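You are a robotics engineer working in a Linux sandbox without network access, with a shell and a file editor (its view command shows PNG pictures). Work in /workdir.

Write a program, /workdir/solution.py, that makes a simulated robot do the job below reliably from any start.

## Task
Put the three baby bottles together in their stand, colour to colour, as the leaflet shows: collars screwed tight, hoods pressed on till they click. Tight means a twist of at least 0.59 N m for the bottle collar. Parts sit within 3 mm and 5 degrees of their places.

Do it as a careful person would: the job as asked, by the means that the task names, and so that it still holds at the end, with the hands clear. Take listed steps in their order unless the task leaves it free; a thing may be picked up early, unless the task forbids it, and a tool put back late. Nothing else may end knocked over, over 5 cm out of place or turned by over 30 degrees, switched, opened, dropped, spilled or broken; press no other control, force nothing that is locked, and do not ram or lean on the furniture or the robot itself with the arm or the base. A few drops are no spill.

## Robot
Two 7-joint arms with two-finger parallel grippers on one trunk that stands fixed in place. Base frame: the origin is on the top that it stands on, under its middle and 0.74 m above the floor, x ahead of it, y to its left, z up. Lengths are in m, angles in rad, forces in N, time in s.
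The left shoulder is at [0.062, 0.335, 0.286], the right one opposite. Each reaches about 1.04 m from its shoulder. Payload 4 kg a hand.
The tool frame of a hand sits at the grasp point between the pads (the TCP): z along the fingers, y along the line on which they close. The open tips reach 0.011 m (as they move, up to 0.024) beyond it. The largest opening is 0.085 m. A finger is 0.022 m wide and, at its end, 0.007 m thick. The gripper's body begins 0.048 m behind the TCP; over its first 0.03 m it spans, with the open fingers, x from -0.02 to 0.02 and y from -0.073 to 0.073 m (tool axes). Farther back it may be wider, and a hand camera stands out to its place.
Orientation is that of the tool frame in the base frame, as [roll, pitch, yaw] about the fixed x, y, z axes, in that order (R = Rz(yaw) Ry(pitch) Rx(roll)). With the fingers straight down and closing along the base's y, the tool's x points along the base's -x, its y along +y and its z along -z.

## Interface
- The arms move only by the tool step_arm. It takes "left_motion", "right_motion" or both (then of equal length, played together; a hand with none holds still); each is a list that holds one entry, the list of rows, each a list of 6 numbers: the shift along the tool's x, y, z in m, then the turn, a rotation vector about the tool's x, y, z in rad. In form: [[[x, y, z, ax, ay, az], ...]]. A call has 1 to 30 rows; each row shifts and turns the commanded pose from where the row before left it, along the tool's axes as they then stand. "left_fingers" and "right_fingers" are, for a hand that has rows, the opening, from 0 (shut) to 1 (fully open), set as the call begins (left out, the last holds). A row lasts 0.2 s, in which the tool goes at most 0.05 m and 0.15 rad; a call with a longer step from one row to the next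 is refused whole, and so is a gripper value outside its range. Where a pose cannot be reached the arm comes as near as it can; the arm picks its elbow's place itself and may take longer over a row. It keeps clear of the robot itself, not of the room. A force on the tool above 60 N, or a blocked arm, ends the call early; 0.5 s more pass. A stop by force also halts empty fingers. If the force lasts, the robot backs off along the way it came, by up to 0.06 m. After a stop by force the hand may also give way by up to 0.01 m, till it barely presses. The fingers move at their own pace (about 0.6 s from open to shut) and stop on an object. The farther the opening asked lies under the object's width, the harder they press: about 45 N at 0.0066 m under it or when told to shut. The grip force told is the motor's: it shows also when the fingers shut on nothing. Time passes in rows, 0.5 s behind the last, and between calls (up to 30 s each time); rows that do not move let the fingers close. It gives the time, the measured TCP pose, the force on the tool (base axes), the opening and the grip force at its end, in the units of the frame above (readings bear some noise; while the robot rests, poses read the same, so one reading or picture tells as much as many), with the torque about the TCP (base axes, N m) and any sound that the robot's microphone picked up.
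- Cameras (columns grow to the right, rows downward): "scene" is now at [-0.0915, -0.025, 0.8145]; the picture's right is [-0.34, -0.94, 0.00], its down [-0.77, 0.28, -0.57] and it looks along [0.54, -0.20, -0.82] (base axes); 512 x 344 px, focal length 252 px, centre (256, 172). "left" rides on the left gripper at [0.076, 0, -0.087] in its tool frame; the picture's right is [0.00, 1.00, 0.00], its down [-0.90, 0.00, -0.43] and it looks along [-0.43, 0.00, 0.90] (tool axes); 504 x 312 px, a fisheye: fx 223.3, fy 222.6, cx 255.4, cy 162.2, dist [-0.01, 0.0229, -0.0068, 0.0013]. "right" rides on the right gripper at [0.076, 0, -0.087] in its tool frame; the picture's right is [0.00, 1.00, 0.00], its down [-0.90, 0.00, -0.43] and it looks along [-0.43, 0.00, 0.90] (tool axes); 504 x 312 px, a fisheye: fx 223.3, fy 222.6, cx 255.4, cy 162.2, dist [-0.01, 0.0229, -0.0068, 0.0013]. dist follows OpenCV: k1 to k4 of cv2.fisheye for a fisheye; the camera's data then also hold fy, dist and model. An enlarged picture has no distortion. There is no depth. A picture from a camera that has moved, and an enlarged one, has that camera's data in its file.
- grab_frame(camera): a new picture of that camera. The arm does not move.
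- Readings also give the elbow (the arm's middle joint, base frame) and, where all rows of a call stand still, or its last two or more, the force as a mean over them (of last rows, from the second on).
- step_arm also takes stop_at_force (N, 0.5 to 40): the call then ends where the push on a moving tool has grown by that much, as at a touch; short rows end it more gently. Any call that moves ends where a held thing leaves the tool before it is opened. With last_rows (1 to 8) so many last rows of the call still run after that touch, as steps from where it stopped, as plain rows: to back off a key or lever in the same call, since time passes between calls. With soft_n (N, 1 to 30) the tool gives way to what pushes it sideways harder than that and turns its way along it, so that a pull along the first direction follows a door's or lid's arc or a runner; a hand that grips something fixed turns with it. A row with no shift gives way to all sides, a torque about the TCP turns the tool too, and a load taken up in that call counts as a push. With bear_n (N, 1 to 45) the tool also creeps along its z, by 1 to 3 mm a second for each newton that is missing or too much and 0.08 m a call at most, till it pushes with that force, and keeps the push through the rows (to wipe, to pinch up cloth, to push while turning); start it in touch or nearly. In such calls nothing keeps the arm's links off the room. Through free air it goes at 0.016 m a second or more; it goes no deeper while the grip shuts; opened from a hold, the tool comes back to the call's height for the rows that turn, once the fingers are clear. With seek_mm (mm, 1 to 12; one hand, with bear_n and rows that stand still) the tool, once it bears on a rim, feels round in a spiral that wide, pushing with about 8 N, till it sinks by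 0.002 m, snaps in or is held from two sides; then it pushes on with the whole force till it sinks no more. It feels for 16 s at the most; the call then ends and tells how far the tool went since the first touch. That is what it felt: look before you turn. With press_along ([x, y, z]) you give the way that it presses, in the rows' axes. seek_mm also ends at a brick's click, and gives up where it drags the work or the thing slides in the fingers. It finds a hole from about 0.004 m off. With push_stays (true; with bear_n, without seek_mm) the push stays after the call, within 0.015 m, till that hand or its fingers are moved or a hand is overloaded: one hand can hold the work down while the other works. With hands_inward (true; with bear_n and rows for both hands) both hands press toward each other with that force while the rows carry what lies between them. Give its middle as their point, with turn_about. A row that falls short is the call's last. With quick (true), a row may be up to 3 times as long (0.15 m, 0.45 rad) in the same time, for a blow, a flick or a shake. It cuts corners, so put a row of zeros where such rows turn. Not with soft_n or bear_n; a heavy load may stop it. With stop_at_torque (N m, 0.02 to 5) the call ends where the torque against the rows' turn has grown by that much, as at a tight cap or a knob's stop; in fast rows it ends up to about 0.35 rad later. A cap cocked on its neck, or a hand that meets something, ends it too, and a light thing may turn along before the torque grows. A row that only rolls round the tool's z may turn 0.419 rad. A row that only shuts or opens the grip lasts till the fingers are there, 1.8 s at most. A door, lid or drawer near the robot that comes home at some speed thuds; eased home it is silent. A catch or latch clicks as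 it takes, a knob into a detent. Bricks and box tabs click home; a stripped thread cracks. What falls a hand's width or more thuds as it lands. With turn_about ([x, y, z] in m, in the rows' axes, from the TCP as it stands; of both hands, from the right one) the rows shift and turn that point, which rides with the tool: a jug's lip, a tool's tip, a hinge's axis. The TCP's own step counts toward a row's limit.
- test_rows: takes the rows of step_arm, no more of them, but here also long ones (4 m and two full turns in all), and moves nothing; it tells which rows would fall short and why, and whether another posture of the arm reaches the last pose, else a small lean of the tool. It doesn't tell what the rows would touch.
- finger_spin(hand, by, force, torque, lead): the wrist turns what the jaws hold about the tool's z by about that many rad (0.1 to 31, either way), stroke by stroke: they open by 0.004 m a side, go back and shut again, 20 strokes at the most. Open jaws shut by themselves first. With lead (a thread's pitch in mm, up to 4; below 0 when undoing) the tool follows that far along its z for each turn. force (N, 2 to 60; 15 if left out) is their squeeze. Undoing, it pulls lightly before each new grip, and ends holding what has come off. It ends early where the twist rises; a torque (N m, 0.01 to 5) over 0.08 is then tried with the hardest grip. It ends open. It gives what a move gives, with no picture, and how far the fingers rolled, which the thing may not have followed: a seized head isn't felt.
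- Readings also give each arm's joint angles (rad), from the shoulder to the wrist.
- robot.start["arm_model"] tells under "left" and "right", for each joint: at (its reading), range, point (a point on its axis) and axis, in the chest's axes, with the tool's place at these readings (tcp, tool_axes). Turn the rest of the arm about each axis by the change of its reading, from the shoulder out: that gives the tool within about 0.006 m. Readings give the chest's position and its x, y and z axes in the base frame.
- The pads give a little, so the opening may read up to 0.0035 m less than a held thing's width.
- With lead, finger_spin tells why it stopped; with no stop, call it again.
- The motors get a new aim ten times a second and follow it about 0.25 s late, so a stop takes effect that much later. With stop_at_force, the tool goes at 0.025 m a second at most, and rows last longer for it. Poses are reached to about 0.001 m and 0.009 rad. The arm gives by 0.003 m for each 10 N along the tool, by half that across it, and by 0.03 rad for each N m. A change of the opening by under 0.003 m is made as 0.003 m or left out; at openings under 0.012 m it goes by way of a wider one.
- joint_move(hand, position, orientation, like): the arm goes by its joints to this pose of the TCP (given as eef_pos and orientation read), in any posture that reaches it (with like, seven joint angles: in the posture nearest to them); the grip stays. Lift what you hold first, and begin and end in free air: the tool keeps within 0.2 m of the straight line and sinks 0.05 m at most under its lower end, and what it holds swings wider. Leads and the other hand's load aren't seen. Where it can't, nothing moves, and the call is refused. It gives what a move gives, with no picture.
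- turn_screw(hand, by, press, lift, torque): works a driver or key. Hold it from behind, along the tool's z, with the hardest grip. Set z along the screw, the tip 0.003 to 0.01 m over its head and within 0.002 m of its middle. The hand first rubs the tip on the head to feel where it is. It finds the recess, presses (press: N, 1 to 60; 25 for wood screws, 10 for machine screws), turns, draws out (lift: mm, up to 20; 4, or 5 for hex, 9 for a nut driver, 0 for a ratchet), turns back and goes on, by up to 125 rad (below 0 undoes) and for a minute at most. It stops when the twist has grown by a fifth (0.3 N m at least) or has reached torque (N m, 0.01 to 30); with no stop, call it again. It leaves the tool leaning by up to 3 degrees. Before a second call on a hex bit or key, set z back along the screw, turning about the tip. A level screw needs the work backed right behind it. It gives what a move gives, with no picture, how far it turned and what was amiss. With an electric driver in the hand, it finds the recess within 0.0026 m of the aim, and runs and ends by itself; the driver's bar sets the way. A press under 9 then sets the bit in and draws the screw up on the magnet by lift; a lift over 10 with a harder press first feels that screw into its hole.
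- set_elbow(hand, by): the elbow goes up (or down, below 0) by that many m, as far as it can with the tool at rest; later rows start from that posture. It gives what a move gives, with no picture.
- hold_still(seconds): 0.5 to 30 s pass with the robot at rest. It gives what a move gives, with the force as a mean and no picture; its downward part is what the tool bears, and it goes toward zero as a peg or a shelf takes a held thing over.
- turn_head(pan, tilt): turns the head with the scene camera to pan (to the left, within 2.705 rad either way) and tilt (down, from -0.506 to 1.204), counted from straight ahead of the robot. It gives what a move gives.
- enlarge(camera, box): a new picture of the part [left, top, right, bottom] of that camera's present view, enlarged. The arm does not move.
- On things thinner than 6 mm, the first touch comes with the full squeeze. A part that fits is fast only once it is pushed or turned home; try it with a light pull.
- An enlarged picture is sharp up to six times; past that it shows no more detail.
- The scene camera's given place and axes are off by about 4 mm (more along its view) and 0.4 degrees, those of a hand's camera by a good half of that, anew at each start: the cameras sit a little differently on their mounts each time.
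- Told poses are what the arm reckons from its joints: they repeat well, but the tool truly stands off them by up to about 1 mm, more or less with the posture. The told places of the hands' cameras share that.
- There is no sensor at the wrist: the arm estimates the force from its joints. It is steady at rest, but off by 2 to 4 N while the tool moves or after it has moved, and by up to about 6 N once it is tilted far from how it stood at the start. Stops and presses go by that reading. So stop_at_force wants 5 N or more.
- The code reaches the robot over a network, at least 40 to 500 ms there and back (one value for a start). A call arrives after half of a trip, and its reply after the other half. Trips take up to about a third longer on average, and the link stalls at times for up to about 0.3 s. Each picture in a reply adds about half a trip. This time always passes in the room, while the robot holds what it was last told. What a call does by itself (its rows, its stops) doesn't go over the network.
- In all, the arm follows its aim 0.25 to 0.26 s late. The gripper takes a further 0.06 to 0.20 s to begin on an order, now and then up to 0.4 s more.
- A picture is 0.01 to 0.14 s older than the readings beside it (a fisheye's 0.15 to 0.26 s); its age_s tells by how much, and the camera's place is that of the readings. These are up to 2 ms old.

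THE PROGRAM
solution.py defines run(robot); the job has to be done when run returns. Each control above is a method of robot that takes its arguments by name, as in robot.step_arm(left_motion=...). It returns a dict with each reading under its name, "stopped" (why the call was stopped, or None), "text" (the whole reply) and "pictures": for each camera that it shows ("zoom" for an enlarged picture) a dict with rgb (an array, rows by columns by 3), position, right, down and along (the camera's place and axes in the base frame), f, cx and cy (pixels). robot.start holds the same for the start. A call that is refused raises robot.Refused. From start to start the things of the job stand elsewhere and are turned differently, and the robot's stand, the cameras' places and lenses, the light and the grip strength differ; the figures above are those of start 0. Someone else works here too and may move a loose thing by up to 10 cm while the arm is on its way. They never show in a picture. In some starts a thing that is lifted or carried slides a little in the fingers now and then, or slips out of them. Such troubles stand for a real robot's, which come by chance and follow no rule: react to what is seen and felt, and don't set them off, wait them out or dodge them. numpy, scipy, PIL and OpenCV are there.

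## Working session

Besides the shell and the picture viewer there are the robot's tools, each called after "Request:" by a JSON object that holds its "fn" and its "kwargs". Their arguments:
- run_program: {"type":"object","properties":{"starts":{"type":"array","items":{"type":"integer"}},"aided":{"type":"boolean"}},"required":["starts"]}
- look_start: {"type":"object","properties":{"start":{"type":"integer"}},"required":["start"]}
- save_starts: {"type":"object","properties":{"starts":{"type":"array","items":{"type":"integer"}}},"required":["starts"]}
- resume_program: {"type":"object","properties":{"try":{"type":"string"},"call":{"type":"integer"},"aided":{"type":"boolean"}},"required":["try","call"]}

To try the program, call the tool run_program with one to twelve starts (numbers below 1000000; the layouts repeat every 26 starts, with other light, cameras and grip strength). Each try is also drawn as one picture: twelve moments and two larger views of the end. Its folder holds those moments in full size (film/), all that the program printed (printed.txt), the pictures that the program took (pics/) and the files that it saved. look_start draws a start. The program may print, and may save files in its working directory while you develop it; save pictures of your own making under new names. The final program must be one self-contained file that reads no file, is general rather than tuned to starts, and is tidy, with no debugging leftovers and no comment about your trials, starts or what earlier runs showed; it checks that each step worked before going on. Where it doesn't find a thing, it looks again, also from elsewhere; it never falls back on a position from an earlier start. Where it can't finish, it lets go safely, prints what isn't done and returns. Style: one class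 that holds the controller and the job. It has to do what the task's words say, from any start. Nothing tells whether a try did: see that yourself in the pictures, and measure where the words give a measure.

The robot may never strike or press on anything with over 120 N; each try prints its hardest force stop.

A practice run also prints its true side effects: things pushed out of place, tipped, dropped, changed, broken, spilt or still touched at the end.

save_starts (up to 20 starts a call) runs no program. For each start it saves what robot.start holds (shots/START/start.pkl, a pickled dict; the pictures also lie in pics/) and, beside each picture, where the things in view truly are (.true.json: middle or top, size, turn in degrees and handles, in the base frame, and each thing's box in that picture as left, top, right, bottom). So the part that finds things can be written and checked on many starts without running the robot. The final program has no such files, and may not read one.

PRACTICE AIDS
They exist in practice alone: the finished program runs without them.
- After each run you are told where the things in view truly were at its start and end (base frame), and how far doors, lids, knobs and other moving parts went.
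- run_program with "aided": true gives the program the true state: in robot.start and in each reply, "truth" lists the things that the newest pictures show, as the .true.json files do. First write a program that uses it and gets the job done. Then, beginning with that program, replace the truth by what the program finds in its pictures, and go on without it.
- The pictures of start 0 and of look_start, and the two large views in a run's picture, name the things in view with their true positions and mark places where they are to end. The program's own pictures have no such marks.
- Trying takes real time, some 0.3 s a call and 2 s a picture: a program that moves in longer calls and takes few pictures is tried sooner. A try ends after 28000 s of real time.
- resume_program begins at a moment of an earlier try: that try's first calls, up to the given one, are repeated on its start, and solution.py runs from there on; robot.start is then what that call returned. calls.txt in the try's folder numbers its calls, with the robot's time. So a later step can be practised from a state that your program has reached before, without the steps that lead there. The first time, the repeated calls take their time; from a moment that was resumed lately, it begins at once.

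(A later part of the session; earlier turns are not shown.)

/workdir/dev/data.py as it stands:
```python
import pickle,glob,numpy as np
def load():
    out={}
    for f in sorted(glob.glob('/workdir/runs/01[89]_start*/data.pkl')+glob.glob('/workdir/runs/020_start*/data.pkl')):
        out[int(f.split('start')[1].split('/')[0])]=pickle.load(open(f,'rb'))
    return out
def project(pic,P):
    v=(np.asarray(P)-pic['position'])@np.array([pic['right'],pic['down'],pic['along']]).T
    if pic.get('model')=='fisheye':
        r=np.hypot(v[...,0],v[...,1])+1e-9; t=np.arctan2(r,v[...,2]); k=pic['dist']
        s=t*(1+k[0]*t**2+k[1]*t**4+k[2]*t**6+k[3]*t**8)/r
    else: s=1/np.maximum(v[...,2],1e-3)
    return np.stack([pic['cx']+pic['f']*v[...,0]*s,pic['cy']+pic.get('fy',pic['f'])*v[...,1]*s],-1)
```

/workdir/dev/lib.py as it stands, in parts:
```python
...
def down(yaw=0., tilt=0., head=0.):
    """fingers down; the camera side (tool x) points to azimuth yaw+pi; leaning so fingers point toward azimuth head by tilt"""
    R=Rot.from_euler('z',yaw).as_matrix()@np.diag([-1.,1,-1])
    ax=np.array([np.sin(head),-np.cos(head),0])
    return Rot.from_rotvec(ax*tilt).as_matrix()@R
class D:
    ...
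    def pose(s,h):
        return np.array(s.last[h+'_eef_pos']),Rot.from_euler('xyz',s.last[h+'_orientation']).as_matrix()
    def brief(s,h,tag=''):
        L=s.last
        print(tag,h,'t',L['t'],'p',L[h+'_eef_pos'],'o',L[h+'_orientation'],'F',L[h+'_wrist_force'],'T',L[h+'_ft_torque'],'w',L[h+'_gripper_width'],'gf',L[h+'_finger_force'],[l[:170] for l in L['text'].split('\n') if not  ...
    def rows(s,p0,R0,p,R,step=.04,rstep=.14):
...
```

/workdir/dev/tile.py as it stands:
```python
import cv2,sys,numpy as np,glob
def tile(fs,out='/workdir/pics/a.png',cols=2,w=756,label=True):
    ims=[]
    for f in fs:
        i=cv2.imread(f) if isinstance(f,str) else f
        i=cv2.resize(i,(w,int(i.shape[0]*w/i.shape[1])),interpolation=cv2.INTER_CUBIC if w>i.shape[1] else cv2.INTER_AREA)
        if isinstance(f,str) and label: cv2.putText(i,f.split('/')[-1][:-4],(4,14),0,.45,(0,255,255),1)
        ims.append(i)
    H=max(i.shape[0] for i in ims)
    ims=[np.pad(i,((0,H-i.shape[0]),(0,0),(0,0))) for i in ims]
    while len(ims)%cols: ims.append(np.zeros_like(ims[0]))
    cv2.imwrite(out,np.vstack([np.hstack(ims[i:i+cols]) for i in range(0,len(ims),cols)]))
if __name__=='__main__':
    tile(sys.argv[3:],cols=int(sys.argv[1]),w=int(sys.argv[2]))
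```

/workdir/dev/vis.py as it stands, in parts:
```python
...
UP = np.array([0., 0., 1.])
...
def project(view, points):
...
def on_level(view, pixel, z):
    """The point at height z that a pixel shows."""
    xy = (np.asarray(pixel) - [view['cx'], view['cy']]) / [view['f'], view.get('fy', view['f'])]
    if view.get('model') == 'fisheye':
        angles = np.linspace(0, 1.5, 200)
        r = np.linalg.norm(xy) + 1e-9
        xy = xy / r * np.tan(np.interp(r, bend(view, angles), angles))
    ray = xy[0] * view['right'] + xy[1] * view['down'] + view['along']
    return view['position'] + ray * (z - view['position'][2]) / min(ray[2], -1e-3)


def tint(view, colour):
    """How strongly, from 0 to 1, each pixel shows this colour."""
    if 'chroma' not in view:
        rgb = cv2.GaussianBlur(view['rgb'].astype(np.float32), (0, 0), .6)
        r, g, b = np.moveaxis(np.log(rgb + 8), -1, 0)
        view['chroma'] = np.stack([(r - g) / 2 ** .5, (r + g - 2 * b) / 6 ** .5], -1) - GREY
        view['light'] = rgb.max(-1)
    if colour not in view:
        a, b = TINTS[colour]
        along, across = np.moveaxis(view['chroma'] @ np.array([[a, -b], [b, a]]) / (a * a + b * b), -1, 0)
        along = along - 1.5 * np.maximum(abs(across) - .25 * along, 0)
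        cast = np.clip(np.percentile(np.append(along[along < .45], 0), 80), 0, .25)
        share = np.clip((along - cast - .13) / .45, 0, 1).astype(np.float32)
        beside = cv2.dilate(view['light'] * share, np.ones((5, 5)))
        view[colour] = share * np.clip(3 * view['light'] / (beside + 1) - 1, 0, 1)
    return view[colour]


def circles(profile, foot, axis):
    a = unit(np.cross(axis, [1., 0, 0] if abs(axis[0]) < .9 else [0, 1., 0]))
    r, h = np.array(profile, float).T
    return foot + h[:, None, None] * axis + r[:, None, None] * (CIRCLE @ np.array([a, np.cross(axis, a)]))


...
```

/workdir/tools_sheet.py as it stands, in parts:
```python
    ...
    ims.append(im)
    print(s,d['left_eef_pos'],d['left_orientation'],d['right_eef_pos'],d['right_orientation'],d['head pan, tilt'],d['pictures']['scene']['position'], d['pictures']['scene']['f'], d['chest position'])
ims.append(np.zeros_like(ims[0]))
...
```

```bash
cd /workdir; python3 - <<'E'
import sys,time; sys.path.insert(0,'/workdir/dev')
from data import load
from vis import *
from tile import tile
D=load(); ims=[]
for s,k in ((33,1),(37,0),(27,0),(42,0),(31,1),(41,1)):
    v=D[s]['wrist'][k]; im=cv2.resize(v['rgb'][...,::-1],None,fx=3,fy=3,interpolation=cv2.INTER_CUBIC)
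    im=(255*(im/255.)**.6).astype(np.uint8)
    def line(P,c): cv2.polylines(im,[(project(v,np.array(P))*3).astype(np.int32)],False,c,1)
    for z in (0,.05,.1): line(circles([(.045,z)],np.zeros(3),UP)[0],(0,0,255))
    line(np.linspace([0,0,0],[0,0,.3],20),(0,255,255))
    line(np.linspace([0,0,.1],[-.16,0,.72],20),(0,255,0))
    for z in (.2,.3,.4,.5): line(circles([(.02,0)],np.array([-.16*(z-.1)/.62,0,z]),UP)[0],(0,255,0))
    u=(project(v,np.array([0,0,.12]))*3).astype(int); x=np.clip(u[0]-250,0,im.shape[1]-500); y=np.clip(u[1]-200,0,im.shape[0]-450)
    ims.append(im[y:y+450,x:x+500])
tile(ims,cols=3,w=500)
print(D[33]['start']['arm_model']['left'])
E
```

```text
{'at': [-0.38502, 0.41539, 0.38799, 1.40412, -0.15708, 1.3542, -2.3644], 'range': [[-3.05433, 3.05433], [-2.19911, 2.19911], [-3.05433, 3.05433], [0.03491, 2.53073], [-3.05433, 3.05433], [-2.04204, 2.04204], [-3.05433, 3.05433]], 'point': [[0.06, 0.33, -0.1283], [0.058, 0.335, 0.0], [0.1343, 0.3728, 0.1925], [0.2172, 0.4, 0.3841], [0.3665, 0.5381, 0.3379], [0.4404, 0.6104, 0.315], [0.4403, 0.6101, 0.1475]], 'axis': [[0.0, 0.0, -1.0], [-0.3756, 0.9268, 0.0], [0.3739, 0.1515, 0.915], [-0.6684, 0.7279, 0.1526], [0.696, 0.6846, -0.2166], [-0.7012, 0.7129, -0.0001], [-0.0012, -0.0013, -1.0]], 'slides': [False, False, False, False, False, False, False], 'tcp': [0.4401, 0.6099, 0.0055], 'tool_axes': [[-1.0, 0.0001, 0.0012], [0.0001, 1.0, -0.0013], [-0.0012, -0.0013, -1.0]]}
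```

View /workdir/pics/a.png

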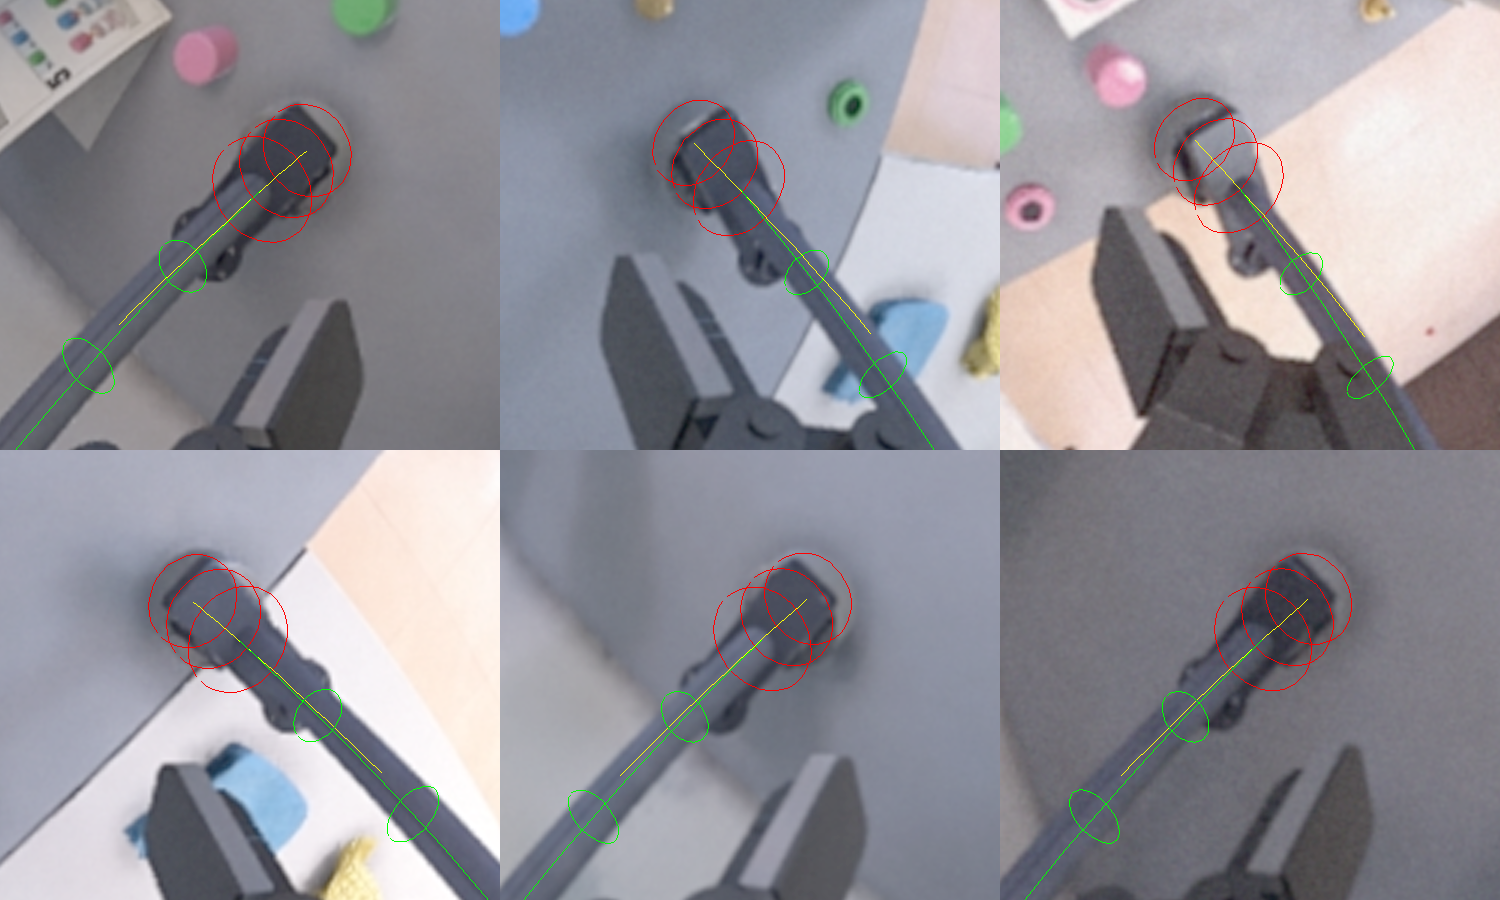

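```bash
cd /workdir; cat > job.py <<'E'
"""Puts three baby bottles together in their stand: bottles, teats, collars, hoods."""
from itertools import product
from types import SimpleNamespace as Thing

import cv2
import numpy as np
from scipy.spatial import ConvexHull
from scipy.spatial.transform import Rotation

UP = np.array([0., 0., 1.])
HANDS = ('left', 'right')
COLOURS = ('pink', 'blue', 'green')
KINDS = ('bottle', 'teat', 'collar', 'hood')

# Colours as points of the log-chromaticity plane, counted from grey.
GREY = np.array([-.01, -.06])
TINTS = {'pink': (.40, .03), 'blue': (-.39, -.54), 'green': (-.41, .21), 'amber': (.16, .52)}

# Round things as (radius, height) outlines. The dome is what shows of a teat above its collar.
OUTLINES = {
    'bottle': [(.023, 0), (.025, .003), (.025, .082), (.017, .095), (.017, .109)],
    'teat': [(.0125, 0), (.0125, .006), (.017, .006), (.017, .008), (.0125, .008), (.012, .016), (.009, .023),
             (.005, .027), (.0055, .034), (.003, .041)],
    'collar': [(.023, 0), (.023, .011), (.0208, .011), (.0208, .0165)],
    'hood': [(.023, 0), (.023, .040), (.020, .044)],
    'ring': [(.0325, 0), (.0325, 0)]}
OUTLINES['dome'] = [(.0122, .011)] + OUTLINES['teat'][5:]
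BORES = {'collar': (.0135, .0165), 'ring': (.0272, 0)}
BAND = (.033, .071)
COLUMNS = {'bottle': [(.025, .088), (.018, .109)], 'teat': [(.017, .008), (.0125, .024), (.006, .041)],
           'collar': [(.0235, .017)], 'hood': [(.023, .044)]}
SEATS = {'ring': .034, 'bottle': .006, 'teat': .109, 'collar': .103, 'hood': .114}
STAND = (.25, .08, .034)
PITCH = .081
SHEET = (.42, .134, .265)  # the leaflet's width, how far it leans back, and its height
CIRCLE = np.array([[np.cos(a), np.sin(a)] for a in np.linspace(0, 2 * np.pi, 40, endpoint=False)])

# How parts are held: the fingertips' height over the foot, the width there, and the openings around it and on it.
GRIPS = {'bottle': Thing(tips=.050, width=.050, around=.068, shut=.040),
         'teat': Thing(tips=.0115, width=.024, around=.042, shut=.014),
         'collar': Thing(tips=.0017, width=.047, around=.062, shut=.030),
         'hood': Thing(tips=.016, width=.044, around=.062, shut=.040)}
UPPER_ARM, FOREARM, HAND = .4208, .3143, .310
READY = [0, 0, 1.35, 0, 1.75, 0]
PARKED = [0, 0, .35, 0, 1.9, 0]
TILTS = np.radians([-30, -20, -10, 0, 8, 16, 24, 32, 40])
ROLLS = np.linspace(-2.8, 2.8, 41)
STILL = [0.] * 6


# ---------------------------------------------------------------- geometry

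def unit(v):
    return v / (np.linalg.norm(v, axis=-1, keepdims=True) + 1e-12)


def wrap(angle):
    return (angle + np.pi) % (2 * np.pi) - np.pi


def level(angle):
    return np.stack([np.cos(angle), np.sin(angle), 0 * angle], -1)


def turned(vector):
    return Rotation.from_rotvec(vector).as_matrix()


def frames(yaw, tilt):
    """Tool axes, as columns, with the camera's side toward yaw and the fingers tilted that way from straight down."""
    yaw, tilt = np.broadcast_arrays(yaw, tilt)
    c, s = np.cos(tilt)[..., None], np.sin(tilt)[..., None]
    return np.stack([level(yaw) * c + UP * s, level(yaw - np.pi / 2), level(yaw) * s - UP * c], -1)


def tip_reach(opening):
    return .011 + .0545 * (np.sqrt(1 - ((opening / 2 - .0048) / .0572) ** 2) - .752)


def grip_point(kind, foot, yaw, tilt):
    """Where the TCP is when the pads' ends hold an upright part."""
    grip = GRIPS[kind]
    pinch = foot + UP * np.asarray(grip.tips + .006 * np.cos(tilt) + .011 * abs(np.sin(tilt)))[..., None]
    return pinch - frames(yaw, tilt)[..., 2] * (tip_reach(grip.width) - .006)


def hand_balls(opening):
    """The hand as balls (x, y, z, radius) in the tool frame."""
    a, tip, knuckle = opening / 2, tip_reach(opening), .029 + .31 * opening
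    half = [(x, a + .0035, tip - z, .004) for x in (-.007, .007) for z in (.004, .016)]
    half += [(0, a + .006, tip - .024, .01), (0, a + .017, tip - .046, .013), (0, knuckle, -.05, .018),
             (0, knuckle, -.075, .018), (.06, .033, -.155, .024)]
    middle = [(0, 0, -.072, .024), (0, 0, -.115, .044), (0, 0, -.16, .046), (.083, 0, -.097, .027), (.06, 0, -.155, .024),
              (-.045, 0, -.11, .03), (0, 0, -.21, .05), (0, 0, -.26, .05), (0, 0, -HAND, .055)]
    return np.array(half + [(x, -y, z, r) for x, y, z, r in half] + middle)


def finger_blocks(opening):
    """The corners of blocks, in the tool frame, that cover the fingers and the palm."""
    a, tip = opening / 2, tip_reach(opening)
    blocks = [np.array(list(product((-.022, .022), (-.075, .075), (-.046, -.08))))]
    for side in (-1, 1):
        blocks.append(np.array(list(product((-.0122, .0122), (side * (a - .001), side * (a + .016)), (tip + .0012, tip - .04)))))
        blocks.append(np.array([(x, side * y, z) for x in (-.021, .021) for y, z in
                                ((a + .002, tip - .035), (a + .034, tip - .035), (.075, -.06), (.005, -.06))]))
    return blocks


def to_segment(points, a, b):
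    share = np.clip(((points - a) * (b - a)).sum(-1) / ((b - a) ** 2).sum(-1), 0, 1)
    return np.linalg.norm(points - a - share[..., None] * (b - a), axis=-1)


def outside(*gaps):
    """The distance to a solid, from the distances to its faces."""
    gaps = np.array(np.broadcast_arrays(*gaps))
    return np.linalg.norm(np.maximum(gaps, 0), axis=0) + np.minimum(gaps.max(0), 0)


def solid(kind, colour, foot, axis=UP):
    return Thing(kind=kind, colour='amber' if kind in ('teat', 'dome') else colour, foot=np.array(foot, float), axis=axis)


def circles(outline, foot, axis):
    a = unit(np.cross(axis, [1., 0, 0] if abs(axis[0]) < .9 else [0, 1., 0]))
    r, h = np.array(outline, float).T
    return foot + h[:, None, None] * axis + r[:, None, None] * (CIRCLE @ np.array([a, np.cross(axis, a)]))


def rims(thing):
    return circles(OUTLINES[thing.kind], thing.foot, thing.axis)


def sheet_points(poses, across, upward):
    """Points of leaflets whose lower edges have their middles at (x, y, yaw); 0 to 1 spans the sheet."""
    x, y, yaw = (poses[..., i, None] for i in range(3))
    u, v = (across - .5) * SHEET[0], upward * SHEET[1]
    return np.stack([x + u * np.cos(yaw) - v * np.sin(yaw), y + u * np.sin(yaw) + v * np.cos(yaw),
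                     upward * SHEET[2] + 0 * x], -1)


# ---------------------------------------------------------------- pictures

def bend(view, angle):
    return angle * (1 + sum(k * angle ** (2 * i + 2) for i, k in enumerate(view['dist'])))


def project(view, points):
    v = (points - view['position']) @ np.array([view['right'], view['down'], view['along']]).T
    if view.get('model') == 'fisheye':
        r = np.hypot(v[..., 0], v[..., 1]) + 1e-9
        scale = bend(view, np.minimum(np.arctan2(r, v[..., 2]), 1.6)) / r
    else:
        scale = 1 / np.maximum(v[..., 2], .01)
    return v[..., :2] * scale[..., None] * [view['f'], view.get('fy', view['f'])] + [view['cx'], view['cy']]


def on_level(view, pixel, z):
    """The point at height z that a pixel shows."""
    xy = (np.asarray(pixel) - [view['cx'], view['cy']]) / [view['f'], view.get('fy', view['f'])]
    if view.get('model') == 'fisheye':
        angles = np.linspace(0, 1.5, 200)
        xy = unit(xy) * np.tan(np.interp(np.linalg.norm(xy), bend(view, angles), angles))
    ray = xy[0] * view['right'] + xy[1] * view['down'] + view['along']
    return view['position'] + ray * (z - view['position'][2]) / min(ray[2], -1e-3)


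def sample(view, image, points):
    """An image's values at these points, and which of them are in the picture."""
    u, v = np.moveaxis(np.round(project(view, points)).astype(int), -1, 0)
    inside = (u >= 0) & (v >= 0) & (u < image.shape[1]) & (v < image.shape[0])
    return image[np.clip(v, 0, image.shape[0] - 1), np.clip(u, 0, image.shape[1] - 1)] * inside, inside


def tint(view, colour):
    """How strongly, from 0 to 1, each pixel shows this colour."""
    if 'chroma' not in view:
        rgb = cv2.GaussianBlur(view['rgb'].astype(np.float32), (0, 0), .6)
        r, g, b = np.moveaxis(np.log(rgb + 8), -1, 0)
        view['chroma'] = np.stack([(r - g) / 2 ** .5, (r + g - 2 * b) / 6 ** .5], -1) - GREY
        view['light'] = rgb.max(-1)
    if colour not in view:
        a, b = TINTS[colour]
        along, across = np.moveaxis(view['chroma'] @ np.array([[a, -b], [b, a]]) / (a * a + b * b), -1, 0)
        along = along - 1.5 * np.maximum(abs(across) - .25 * along, 0)
        cast = np.clip(np.percentile(np.append(along[along < .45], 0), 80), 0, .25)
        share = np.clip((along - cast - .13) / .45, 0, 1).astype(np.float32)
        beside = cv2.dilate(view['light'] * share, np.ones((5, 5)))
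        view[colour] = share * np.clip(3 * view['light'] / (beside + 1) - 1, 0, 1)
    return view[colour]


def paint(canvas, pixels, value):
    hull = cv2.convexHull(np.round(np.clip(pixels.reshape(-1, 2), -1e4, 1e4) * 64).astype(np.int32))
    cv2.fillConvexPoly(canvas, hull, value, cv2.LINE_AA, 6)


def silhouette(canvas, to_canvas, eye, things, colour):
    """Draws where these things, the farthest first, show the colour."""
    for thing in things:
        def fill(outline, value):
            edges = to_canvas(circles(outline, thing.foot, thing.axis))
            for i in range(max(len(edges) - 1, 1)):
                paint(canvas, edges[i:i + 2], value)
        outline, value = OUTLINES[thing.kind], 255 * (thing.colour == colour)
        if thing.kind == 'bottle':
            low, high = [(.025, z) for z in BAND]
            height = (eye - thing.foot) @ thing.axis
            fill([(.025, STAND[2] - SEATS['bottle']), low], 0)
            fill([low, high], value)
            if not BAND[0] < height < BAND[1]:
                fill([high] + outline[2:] if height > BAND[1] else outline[:2] + [low], 0)
        else:
            fill(outline, value)
            if thing.kind in BORES:
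                fill([BORES[thing.kind]], 0)
    return canvas.astype(np.float32) / 255


def match(view, colour, model, start, hidden=(), size=128, blurs=(5., 2.5, 1.2)):
    """Fits the things that model(x) lists to a picture; x holds lengths. Hidden blocks count for nothing.

    The score is the overlap between the drawn and the seen colour, from 0 to 1."""
    x = np.array(start, float)
    corners = np.concatenate([project(view, rims(t)).reshape(-1, 2) for t in model(x) if t.colour == colour])
    span = np.ptp(corners, axis=0).max()
    scale = size / (1.5 * span + 4)
    shift = size / 2 - scale * (corners.min(0) + corners.max(0)) / 2
    warp = np.c_[np.eye(2) * scale, shift + scale / 2]
    source = tint(view, colour)
    seen = cv2.warpAffine(cv2.GaussianBlur(source, (0, 0), .4 / scale) if scale < .7 else source, warp, (size, size))
    free = cv2.warpAffine(np.full(source.shape, 255, np.uint8), warp, (size, size))

    def to_canvas(points):
        return project(view, points) * scale + shift

    def draw(x):
        return silhouette(np.zeros((size, size), np.uint8), to_canvas, view['position'], model(x), colour)

    def smooth(image, blur):
        return cv2.GaussianBlur(image * free, (0, 0), blur)

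    for block in hidden:
        paint(free, to_canvas(block), 0)
    free = (free > 250).astype(np.float32)
    step = .05 / size
    for blur in blurs:
        soft = np.hypot(blur, .7 * scale)
        reach = cv2.getStructuringElement(cv2.MORPH_ELLIPSE, (int(size * .08 + 1.5 * soft) * 2 + 1,) * 2)
        near = cv2.dilate(draw(x), reach) > .5
        target = smooth(seen, blur)[near]
        for _ in range(5):
            slopes = [smooth(draw(x + d) - draw(x - d), soft)[near] / 2 for d in step * np.eye(len(x))]
            system = np.column_stack(slopes + [smooth(draw(x), soft)[near]])
            normal = system.T @ system + 1e-3 * np.eye(len(x) + 1)
            *move, gain = np.linalg.solve(normal, system.T @ target)
            move = np.clip(step * np.array(move) / max(gain, .15), -.008, .008)
            x += move
            if abs(move).max() < .1 * step:
                break
    whole = draw(x)
    _, blobs = cv2.connectedComponents((seen * free > .3).astype(np.uint8))
    near |= np.isin(blobs, blobs[(whole > .5) & (blobs > 0)])
    drawn = smooth(whole, soft)[near] * np.clip(gain, .35 if model(x)[-1].kind == 'ring' else .85, 1)
    target = smooth(seen, blur)[near]
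    return Thing(x=x, things=model(x), score=np.minimum(drawn, target).sum() / (np.maximum(drawn, target).sum() + 1e-6),
                 shown=(whole * free).sum() / (whole.sum() + 1e-6), pixels=span, canvas=(seen, whole, free))


def sightings(view, hidden=()):
    """The upright parts and the stand's rings that a picture shows, each with a score."""
    middles = {'bottle': .052, 'teat': .012, 'collar': .012, 'hood': .024, 'ring': SEATS['ring']}
    found = []
    for colour in TINTS:
        _, _, boxes, centres = cv2.connectedComponentsWithStats((tint(view, colour) > .3).astype(np.uint8))
        for box, centre in zip(boxes[1:], centres[1:]):
            spot = on_level(view, centre, .03)
            width = max(box[2:4]) / np.ptp(project(view, circles([(.005, 0)], spot, UP))[0], axis=0).max() * .01
            if box[4] < 12 or not .02 < width < .13 or np.hypot(*spot[:2]) > 1.3:
                continue
            fits = []
            for kind in ['teat'] if colour == 'amber' else ['bottle', 'collar', 'hood', 'ring']:
                start = on_level(view, centre, middles[kind])[:2]
                if kind == 'bottle':
                    start += .012 * unit(start - view['position'][:2])
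                z = SEATS['ring'] * (kind == 'ring')
                fits.append(match(view, colour, lambda x: [solid(kind, colour, [*x, z])], start, hidden, 48, (1.2,)))
            fit = max(fits, key=lambda f: f.score * (f.shown > .6))
            if fit.score > .5 and fit.shown > .6:
                thing = fit.things[0]
                thing.score = fit.score - .3 * (1 - fit.shown) - 1.5 / fit.pixels
                found.append(thing)
    return found


def find_leaflet(view, near):
    """The pose and score of the printed sheet of the leaflet's size that stands out best around a place."""
    grey = cv2.GaussianBlur(np.log(view['rgb'].min(-1).astype(np.float32) + 15), (0, 0), .7)
    paper = cv2.morphologyEx(grey, cv2.MORPH_CLOSE, np.ones((3, 3)))
    strokes = cv2.dilate(cv2.morphologyEx(grey, cv2.MORPH_BLACKHAT, np.ones((7, 7))), np.ones((5, 5)))
    ink = cv2.blur(np.clip((strokes - .08) / .15, 0, 1), (5, 5))
    line = np.linspace(.05, .95, 10)
    face = [g.ravel() for g in np.meshgrid(line, line[::2] + .05)]

    def border(poses, gap):
        a, b = gap / SHEET[0], gap / np.hypot(*SHEET[1:])
        return sheet_points(poses, np.r_[line, line, 0 * line - a, 0 * line + 1 + a],
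                            np.r_[0 * line - b, 0 * line + 1 + b, line, line])

    def score(poses, gap):
        (inner, a), (outer, b) = sample(view, paper, border(poses, -gap)), sample(view, paper, border(poses, gap))
        edge = (np.clip(inner - outer, -.1, .3) / .3 * a * b).mean(1)
        printed = sample(view, ink, sheet_points(poses, *face))[0].mean(1)
        return edge + printed - .5 * sample(view, ink, border(poses, .04))[0].mean(1)

    def grid(*spans):
        return np.stack(np.meshgrid(*spans), -1).reshape(-1, 3)

    poses = grid(np.arange(-.66, .67, .03), np.arange(-.66, .67, .03), np.arange(-np.pi, np.pi, .15))
    poses = poses[poses[:, 1] * np.cos(poses[:, 2]) > poses[:, 0] * np.sin(poses[:, 2])] + [*near[:2], 0]
    for gap, keep, step in ((.02, 30, .012), (.012, 8, .005), (.006, 3, .002)):
        poses = poses[np.argsort(-score(poses, gap))[:keep]]
        poses = (poses[:, None] + grid(*[np.arange(-2, 3)] * 3) * [step, step, 4 * step]).reshape(-1, 3)
    scores = score(poses, .005)
    return poses[scores.argmax()], scores.max()


# ---------------------------------------------------------------- the robot at work

class BottleAssembler:
    def __init__(self, robot):
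        self.robot = robot
        self.now = dict(robot.start)
        self.chest = np.array(self.now['chest position'])
        self.models = self.now['arm_model']
        self.shoulders = {h: self.chest + self.models[h]['point'][1] for h in HANDS}
        self.homes = {h: self.bearing(h, self.pose(h)[0]) for h in HANDS}
        self.lenses = {h: self.mounted(h, self.now['pictures'][h]) for h in HANDS}
        self.first_pan = self.now['head pan, tilt'][0]
        self.mount_errors = {}
        self.hand = None          # the arm that is out; the other is parked
        self.held = None          # the part in that hand, in the tool frame
        self.seen = []            # sightings of loose parts and rings
        self.holes = {}           # colour: the middle of its ring
        self.fitted = {c: [] for c in COLOURS}
        self.tight = set()
        self.leaflet = None
        self.open_air = [self.pose(h)[0][:2] + .1 * CIRCLE for h in HANDS]
        self.open_air += [self.shoulders[h][:2] + .1 * CIRCLE for h in HANDS]

    # ------------------------------------------------------------ readings

    def call(self, name, **arguments):
        reply = getattr(self.robot, name)(**arguments)
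        self.now.update(reply)
        return reply

    def pose(self, hand=None):
        hand = hand or self.hand
        return np.array(self.now[hand + '_eef_pos']), Rotation.from_euler('xyz', self.now[hand + '_orientation']).as_matrix()

    def stance(self):
        """The working hand's TCP, yaw and tilt."""
        point, axes = self.pose()
        return point, np.arctan2(axes[0, 1], -axes[1, 1]), np.arctan2(axes[2, 0], -axes[2, 2])

    def opening(self):
        return self.now[self.hand + '_gripper_width']

    def bearing(self, hand, point):
        offset = point - self.shoulders[hand]
        return np.arctan2(offset[..., 1], offset[..., 0])

    def mounted(self, hand, view):
        """A hand camera's data in the tool frame."""
        point, axes = self.pose(hand)
        return {**view, 'position': (view['position'] - point) @ axes,
                **{k: view[k] @ axes for k in ('right', 'down', 'along')}}

    # ------------------------------------------------------------ what stands where

    def stack(self, colour, xy=None):
        """The parts fitted in one hole, from the bottom up."""
        xy = self.holes[colour][:2] if xy is None else xy
        return [solid(kind, colour, [*xy, SEATS[kind]]) for kind in self.fitted[colour]]

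    def stand(self):
        """The stand's middle and its long axis."""
        rings = np.array(list(self.holes.values()))
        return rings.mean(0), unit(rings[-1] - rings[0])

    def loose(self):
        """The best sighting of each part that is still to be fitted, and of each teat up to their number."""
        wanted = [(kind, 'amber' if kind == 'teat' else c) for c in COLOURS for kind in KINDS if kind not in self.fitted[c]]
        if self.held:
            wanted.remove((self.held.kind, self.held.colour))
        middle = self.stand()[0] if self.holes else None

        def trust(thing):
            return thing.score - (0 if middle is None else max(0, np.linalg.norm(thing.foot - middle) - .65))
        parts = []
        for thing in sorted(self.seen, key=trust, reverse=True):
            apart = all(np.linalg.norm(thing.foot - other.foot) > .03 for other in parts)
            if (thing.kind, thing.colour) in wanted and trust(thing) > .48 and apart:
                wanted.remove((thing.kind, thing.colour))
                parts.append(thing)
        return parts

    def forget(self, foot):
        self.seen = [t for t in self.seen if np.linalg.norm((t.foot - foot)[:2]) > .03]

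    def find_stand(self):
        """Sets the holes from the best three rings that lie in a row."""
        best = 0
        for rings in product(*([t for t in self.seen if t.kind == 'ring' and t.colour == c] for c in COLOURS)):
            feet = np.array([t.foot for t in rings])
            feet -= feet.mean(0)
            line = np.linalg.svd(feet)[2][0]
            places = np.argsort(np.argsort(feet @ line)) - 1
            score = sum(t.score for t in rings)
            if abs(feet - PITCH * places[:, None] * line).max() < .008 and score > best:
                best = score
                self.holes = {rings[i].colour: rings[i].foot for i in np.argsort(places)}

    # ------------------------------------------------------------ reach and clearance

    def leeway(self, hand, point, yaw, tilt, opening, skip=None, carrying=False):
        """For tool poses: how far they lie within the arm's reach, and how far hand and arm keep from all else."""
        axes, shoulder = frames(yaw, tilt), self.shoulders[hand]
        wrist = point - HAND * axes[..., 2]
        span = np.linalg.norm(wrist - shoulder, axis=-1)
        line = unit(wrist - shoulder)
        foot = np.clip((UPPER_ARM ** 2 - FOREARM ** 2 + span ** 2) / (2 * span), 0, UPPER_ARM)[..., None]
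        elbow = shoulder + foot * line + np.sqrt(UPPER_ARM ** 2 - foot ** 2) * unit(UP - line * line[..., 2:])
        forearm = unit(wrist - elbow)
        outward = level(self.bearing(hand, wrist))
        straight = (forearm * axes[..., 2]).sum(-1)
        side = forearm - straight[..., None] * axes[..., 2]
        roll = wrap(yaw - self.bearing(hand, point))
        last = roll + wrap(np.arctan2(*[((side + .25 * outward) * axes[..., i]).sum(-1) for i in (1, 0)]) - roll)
        reach = np.min([UPPER_ARM + FOREARM - .008 - span, span - .255, .2 * (1.98 - np.arccos(np.clip(straight, -1, 1))),
                        .2 * (2.85 - abs(last)), .2 * ((side * outward).sum(-1) + .05),
                        np.linalg.norm((wrist - shoulder)[..., :2], axis=-1) - .12,
                        .2 * (2.7 - abs(self.bearing(hand, point)))], axis=0)

        balls = hand_balls(opening)
        if carrying and self.held:
            columns = COLUMNS[self.held.kind]
            radius = columns[0][0]
            heights = (.6 * radius, max(columns[-1][1] - radius, .6 * radius))
            balls = np.vstack([[(*(self.held.foot + z * self.held.axis), radius) for z in heights], balls])
        centres = point[..., None, :] + balls[:, :3] @ np.swapaxes(axes, -1, -2)
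        own = np.minimum(to_segment(centres, shoulder * [1, 1, 0], shoulder) - .062,
                         to_segment(centres, shoulder, elbow[..., None, :]) - .058) - balls[:, 3]
        links = [wrist + (elbow - wrist) * s for s in (.25, .5, .75, 1)] + [elbow + (shoulder - elbow) * s for s in (.25, .5)]
        centres = np.concatenate([centres, np.stack(links, -2)], -2)
        radii = np.r_[balls[:, 3], [.052] * len(links)]
        gaps = self.distance(hand, centres, skip) - radii
        above = centres[..., 2] - radii + np.where(radii < .015, .05, -.004)
        return reach, np.minimum(np.minimum(gaps, above).min(-1), own.min(-1))

    def distance(self, hand, points, skip=None):
        """The distance from points to the nearest thing, less a margin for how well its place is known."""
        other = self.shoulders[HANDS[hand == 'left']]
        gaps = [to_segment(points, a, b) - r for a, b, r in (
            (other * [1, 1, 0], other + .75 * UP, .07),
            (np.array([.01, 0, .02]), np.array([-.07, 0, .06]), .055),
            (np.array([0, 0, .08]), np.array([-.16, 0, .85]), .038))]
        things = self.loose() + [t for c in self.holes for t in self.stack(c)]
        columns = [(*t.foot[:2], r, t.foot[2] + h) for t in things for r, h in COLUMNS[t.kind]
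                   if skip is None or np.linalg.norm((t.foot - skip)[:2]) > .025]
        if columns:
            x, y, r, top = np.array(columns).T
            gaps.append(outside(np.hypot(points[..., :1] - x, points[..., 1:2] - y) - r, points[..., 2:] - top).min(-1) - .002)
        if self.holes:
            middle, line = self.stand()
            gaps.append(outside(abs((points - middle) @ line) - STAND[0] / 2,
                                abs((points - middle) @ np.cross(line, UP)) - STAND[1] / 2, points[..., 2] - STAND[2]) - .003)
        air = self.open_air + [t.foot[:2] + .13 * CIRCLE for t in things] + [h[:2] + .15 * CIRCLE for h in self.holes.values()]
        if self.leaflet is not None:
            x, y, yaw = self.leaflet
            u, v, z = (points - [x, y, 0]) @ level(yaw), (points - [x, y, 0]) @ level(yaw + np.pi / 2), points[..., 2]
            face = (z * SHEET[1] - v * SHEET[2]) / np.hypot(*SHEET[1:])
            gaps.append(outside(abs(u) - SHEET[0] / 2, np.max([face, v - .195, z - SHEET[2]], axis=0)) - .015)
            air.append(sheet_points(self.leaflet, np.array([0, 1.]), np.array([1.4, 1.4]))[:, :2])
        # Walls can only be outside the hull of places that are known to be free.
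        walls = ConvexHull(np.concatenate(air)).equations
        gaps.append(.04 - (points[..., :2] @ walls[:, :2].T + walls[:, 2]).max(-1))
        return np.min(gaps, axis=0)

    def effort(self, hand, kind, foot, opening, rise):
        """For each tilt and roll, how awkward it is to hold a part at this foot and lift it; infinite if it can't be."""
        tilt, roll = np.meshgrid(TILTS, ROLLS, indexing='ij')
        yaw = self.bearing(hand, foot) + roll
        point = grip_point(kind, foot, yaw, tilt)
        reach, gap = np.min([self.leeway(hand, point + z * UP, yaw, tilt, opening, foot) for z in (0, rise)], axis=0)
        cost = (3 * abs(tilt) - tilt * (tilt < 0) + .1 * roll ** 2
                + 3 * np.maximum(1 - gap / .025, 0) ** 2 + 1.5 * np.maximum(1 - reach / .025, 0) ** 2)
        return np.where((reach > 0) & (gap > 0), cost, np.inf)

    def switch_cost(self, hand):
        return .6 * (hand != self.hand) + .6 * (hand not in self.mount_errors)

    def plan(self, part, seat):
        """The easiest arm, tilt and yaws that take a part from where it stands to a seat."""
        grip = GRIPS[part.kind]
        plans = []
        for hand in HANDS:
            take = self.effort(hand, part.kind, part.foot, grip.around, .13 if part.kind == 'bottle' else .08)
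            give = self.effort(hand, part.kind, seat, grip.width + .012, .13 if part.kind == 'bottle' else .07)
            for tilt, a, b in zip(TILTS, take, give):
                plans.append(Thing(cost=a.min() + b.min() + self.switch_cost(hand), hand=hand, tilt=tilt, part=part, seat=seat,
                                   take=self.bearing(hand, part.foot) + ROLLS[a.argmin()],
                                   give=self.bearing(hand, seat) + ROLLS[b.argmin()]))
        return min(plans, key=lambda p: p.cost)

    def plan_strokes(self, colour):
        """The easiest arm and tilt to screw a collar with, and the yaws between which it can turn."""
        foot = np.array([*self.holes[colour][:2], SEATS['collar']])
        plans = []
        for hand in HANDS:
            for tilt, costs in zip(TILTS, self.effort(hand, 'collar', foot, .058, .05)):
                for low, high in product(range(len(ROLLS)), repeat=2):
                    if 4 <= high - low <= 28:
                        cost = costs[low:high + 1].max() + 3 / (ROLLS[high] - ROLLS[low]) + self.switch_cost(hand)
                        plans.append((cost, hand, tilt, *(self.bearing(hand, foot) + ROLLS[[high, low]])))
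        cost, hand, tilt, first, last = min(plans)
        return Thing(cost=cost, hand=hand, tilt=tilt, first=first, last=last)
E
cat > dev/t_plan.py <<'E'
import sys,time,pickle,json,glob; sys.path[:0]=['/workdir','/workdir/dev']
from job import *
from data import load
np.set_printoptions(precision=3,suppress=True)
D=load()
N={'baby bottle':'bottle','bottle teat':'teat','bottle collar':'collar','bottle hood':'hood'}
def world(s):
    st=pickle.load(open(f'/workdir/shots/{s}/start.pkl','rb')); T={}
    for f in glob.glob(f'/workdir/shots/{s}/pics/*.true.json'):
        j=json.load(open(f))
        for t in (j['things'] if isinstance(j,dict) else j): T[(t['name'],tuple(t['centre']))]=t
    for t in D.get(s+26,{}).get('truth',[]): T[(t['name'],tuple(t['centre']))]=t
    A=BottleAssembler(Thing(start=st)); n={}
    for t in T.values():
        if t['name'] in N:
            k=N[t['name']]; n[k]=n.get(k,-1)+1; p=solid(k,COLOURS[n[k]],[*t['centre'][:2],0]); p.score=.9; A.seen.append(p)
        y=np.radians(t['yaw']) if 'yaw' in t else 0
        if t['name']=='bottle stand': A.holes={c:np.array([*t['centre'][:2],.034])+(i-1)*.081*level(y) for i,c in enumerate(COLOURS)}
        if t['name']=='bottle leaflet': A.leaflet=np.array([*(np.array(t['centre'])-.0965*level(y+np.pi/2))[:2],y])
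    if s==5: A.leaflet=np.array([.135,.65,1.48])
    if s==7: A.leaflet=np.array([-.02,.39,1.61])
    return A
if __name__=='__main__':
  for s in range(26):
    A=world(s); A.mount_errors={h:0 for h in HANDS}; out=[]; t0=time.time()
    for kind in KINDS:
        o=''
        for p in [p for p in A.loose() if p.kind==kind]:
            P=[A.plan(p,np.array([*A.holes[c][:2],SEATS[kind]])) for c in COLOURS]
            w=max(P,key=lambda p:p.cost)
            if np.isfinite(w.cost): o+=' %s%d/%.0f'%(w.hand[0],round(np.degrees(w.tilt)),w.cost)
            else: o+=' X%d(%s)'%(sum(not np.isfinite(q.cost) for q in P),''.join(h[0] for h in HANDS if np.isfinite(A.effort(h,kind,p.foot,GRIPS[kind].around,.1).min())))
        for c in COLOURS: A.fitted[c].append(kind)
        if kind=='collar': o+=' S'+''.join(' %s%d/%.1f'%(q.hand[0],round(np.degrees(q.tilt)),(q.first-q.last)*(1 if np.isfinite(q.cost) else 0)) for q in map(A.plan_strokes,COLOURS))
        out.append(o)
    print(s,'|'.join(out),'%.0fs'%(time.time()-t0))
E
python3 dev/t_plan.py
```

```text
Traceback (most recent call last):
  File "/workdir/dev/t_plan.py", line 25, in <module>
    A=world(s); A.mount_errors={h:0 for h in HANDS}; out=[]; t0=time.time()
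  File "/workdir/dev/t_plan.py", line 16, in world
    k=N[t['name']]; n[k]=n.get(k,-1)+1; p=solid(k,COLOURS[n[k]],[*t['centre'][:2],0]); p.score=.9; A.seen.append(p)
                                                  ~~~~~~~^^^^^^
IndexError: tuple index out of range
```

```bash
cd /workdir; python3 - <<'E'
import json,glob
for f in glob.glob('shots/0/pics/*.true.json')[:1]:
    j=json.load(open(f)); print(type(j), str(j)[:600])
E
sed -i "s/T\[(t\['name'\],tuple(t\['centre'\]))\]=t/T.setdefault((t['name'],round(t['centre'][0],3),round(t['centre'][1],3)),t)/g; s/if t\['name'\] in N:/if t['name'] in N and all(np.linalg.norm(q.foot[:2]-t['centre'][:2])>.01 for q in A.seen):/" dev/t_plan.py; python3 dev/t_plan.py
```

```text
<class 'dict'> {'time_s': 0.0, 'things': [{'name': 'bottle stand', 'centre': [0.62, -0.129, 0.017], 'size': [0.25, 0.08, 0.034], 'yaw': -2.0, 'tilt': 0, 'foot_top_z': [0.0, 0.034], 'box': [204, 121, 237, 173]}, {'name': 'baby bottle', 'centre': [0.888, -0.186, 0.055], 'size': [0.05, 0.05, 0.109], 'yaw': -145.0, 'tilt': 0, 'foot_top_z': [0.0, 0.109], 'box': [209, 84, 222, 109]}, {'name': 'bottle teat', 'centre': [0.691, -0.246, 0.021], 'size': [0.034, 0.034, 0.041], 'yaw': -16.0, 'tilt': 0, 'foot_top_z': [0.0, 0.041], 'box': [237, 123, 245, 132]}, {'name': 'baby bottle', 'centre': [0.582, -0.246, 0.055], 'siz
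0  r32/4 r0/1 r16/2| r0/1 r0/1 r8/1| r-10/2 r0/1 r0/1 S l0/3.9 r0/3.9 r0/3.9| r0/1 r0/1 r0/1 5s
1  l16/2 l0/1 l0/1| r0/1 l0/1 r-30/6| r0/1 r0/1 r0/1 S l0/3.9 r0/3.9 r0/3.9| r0/1 l0/1 r0/1 5s
2  l0/1 l0/1 l0/1| l0/1 l0/1 l0/1| l0/1 l0/1 r16/2 S l0/3.9 l0/3.9 l0/3.9| r0/1 l-10/2 r0/1 5s
3  l0/1 r-10/2 r-30/5| l0/1 l0/1 l0/1| r8/2 l0/1 r8/2 S r0/3.9 r0/3.9 l0/3.9| l0/1 l0/1 r0/1 5s
4  r0/1 r24/6 r16/2| r0/1 r0/1 r8/1| r0/1 r0/1 r0/1 S l0/3.9 l0/3.9 r0/3.9| r0/1 r0/1 r0/2 5s
5  l0/1 l0/1 l0/1| l0/1 l0/1 l0/1| l-30/5 l0/1 l0/1 S l0/3.9 l0/3.9 l0/3.9| l0/1 l-20/3 l0/1 5s
6  l-10/3 l0/1 l0/1| r0/2 l0/1 l0/1| r0/1 r0/1 r0/1 S l0/3.9 r0/3.9 r0/3.9| r0/1 r-10/4 r0/1 5s
7  l-30/5 l-30/5 l-30/5| l-20/3 l-20/3 l-20/3| r-10/4 r-10/4 l16/3 S r-10/2.5 l-30/2.5 l-20/1.7| r-10/4 r-10/3 r-10/3 5s
8  r16/2 r8/2 r0/1| r0/1 r0/1 r0/1| l8/2 r-10/2 r0/1 S r0/3.9 l0/3.9 l0/3.9| r-10/2 r-10/2 r0/1 5s
9  r0/1 l0/1 l0/1| l0/2 r0/1 r0/1| r0/1 r0/1 l0/1 S r0/3.9 r0/3.9 r0/3.9| l0/1 r-30/5 r0/1 5s
10  r32/4 r16/3 r24/4| r24/3 r24/3 r24/3| r16/3 r16/3 r16/3 S r24/1.3 r8/2.1 r0/2.1| r24/3 r24/3 r24/3 5s
11  r0/1 r0/1 r0/1| r0/1 r0/1 r0/1| r0/1 r0/1 r-10/2 S r0/3.9 r0/3.9 r0/3.9| r-10/2 r0/1 r-20/3 5s
12  r24/3 r8/1 r16/2| r0/1 r0/1 r0/1| r0/1 r0/1 l0/1 S l0/3.9 r0/3.9 r0/3.9| r0/1 r-10/3 l0/1 6s
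13  l0/1 l-10/4 l0/1| r0/1 l0/1 l8/1| l0/1 r0/1 r0/1 S l0/3.9 r0/3.9 r0/3.9| l0/1 r0/1 l0/1 6s
14  r40/5 r0/1 r16/2| r16/2 r0/2 r0/1| r-10/2 l0/1 r0/1 S l0/3.9 r0/3.9 r0/3.9| l0/1 r0/1 l0/1 5s
15  l8/1 l24/3 l0/1| l0/1 l0/1 l8/1| l0/1 l0/1 l-30/5 S l0/3.9 l0/3.9 l0/3.9| l0/2 l0/1 l0/1 5s
16  r-10/2 r-10/2 r-10/2| r-20/4 r-30/6 r0/2| r-30/8 r-10/3 r-10/2 S r-10/2.5 r0/3.9 r0/3.9| r0/1 r-10/2 r-30/5 5s
17  r0/1 r0/1 r0/1| r0/1 r0/1 r0/1| r0/2 r0/1 r0/1 S r0/3.9 r0/3.9 r0/3.9| r0/1 r0/1 r-20/3 5s
18  l0/1 l0/1 l16/2| l0/1 l0/2 l8/1| l0/1 l0/1 l0/1 S l0/3.9 l0/3.9 l0/3.9| l0/2 l-30/5 l0/1 5s
19  r0/1 r0/1 r0/1| r-10/3 r0/1 r0/1| r0/1 r0/1 r0/1 S r0/3.9 r0/3.9 r0/3.9| r-10/2 r-10/2 l32/4 5s
20  l0/1 l0/1 l8/1| l0/1 l0/1 l0/1| l0/1 l0/1 l0/1 S l0/3.9 l0/3.9 l0/3.9| l24/5 l0/1 l0/1 5s
21  l0/1 r0/1 l0/1| r0/1 l-30/5 l0/1| r0/1 l0/1 r0/1 S l0/3.9 r0/3.9 r0/3.9| l0/1 l0/1 r0/1 5s
22  r32/4 r8/1 r8/2| l0/1 r0/1 r0/1| l0/1 l0/1 r0/1 S l0/3.9 l0/3.9 r0/3.9| l16/2 r0/1 r0/1 5s
23  r32/4 r8/1 r8/2| r8/1 r8/1 r16/2| r8/1 r8/2 r8/2 S r8/2.8 r0/3.9 r0/3.9| r8/1 r8/1 r8/2 5s
24  l0/4 l16/2 r-30/5| l0/3 r-30/5 r-30/6| l0/1 l0/1 r8/2 S r0/3.9 r0/3.9 l0/3.9| r0/1 r0/1 l0/1 4s
25  r8/1 r0/1 r0/1| r0/1 r0/1 r16/2| l0/1 r0/1 r0/1 S l0/3.9 l0/3.9 r0/3.9| l8/1 l8/1 r0/1 5s
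```

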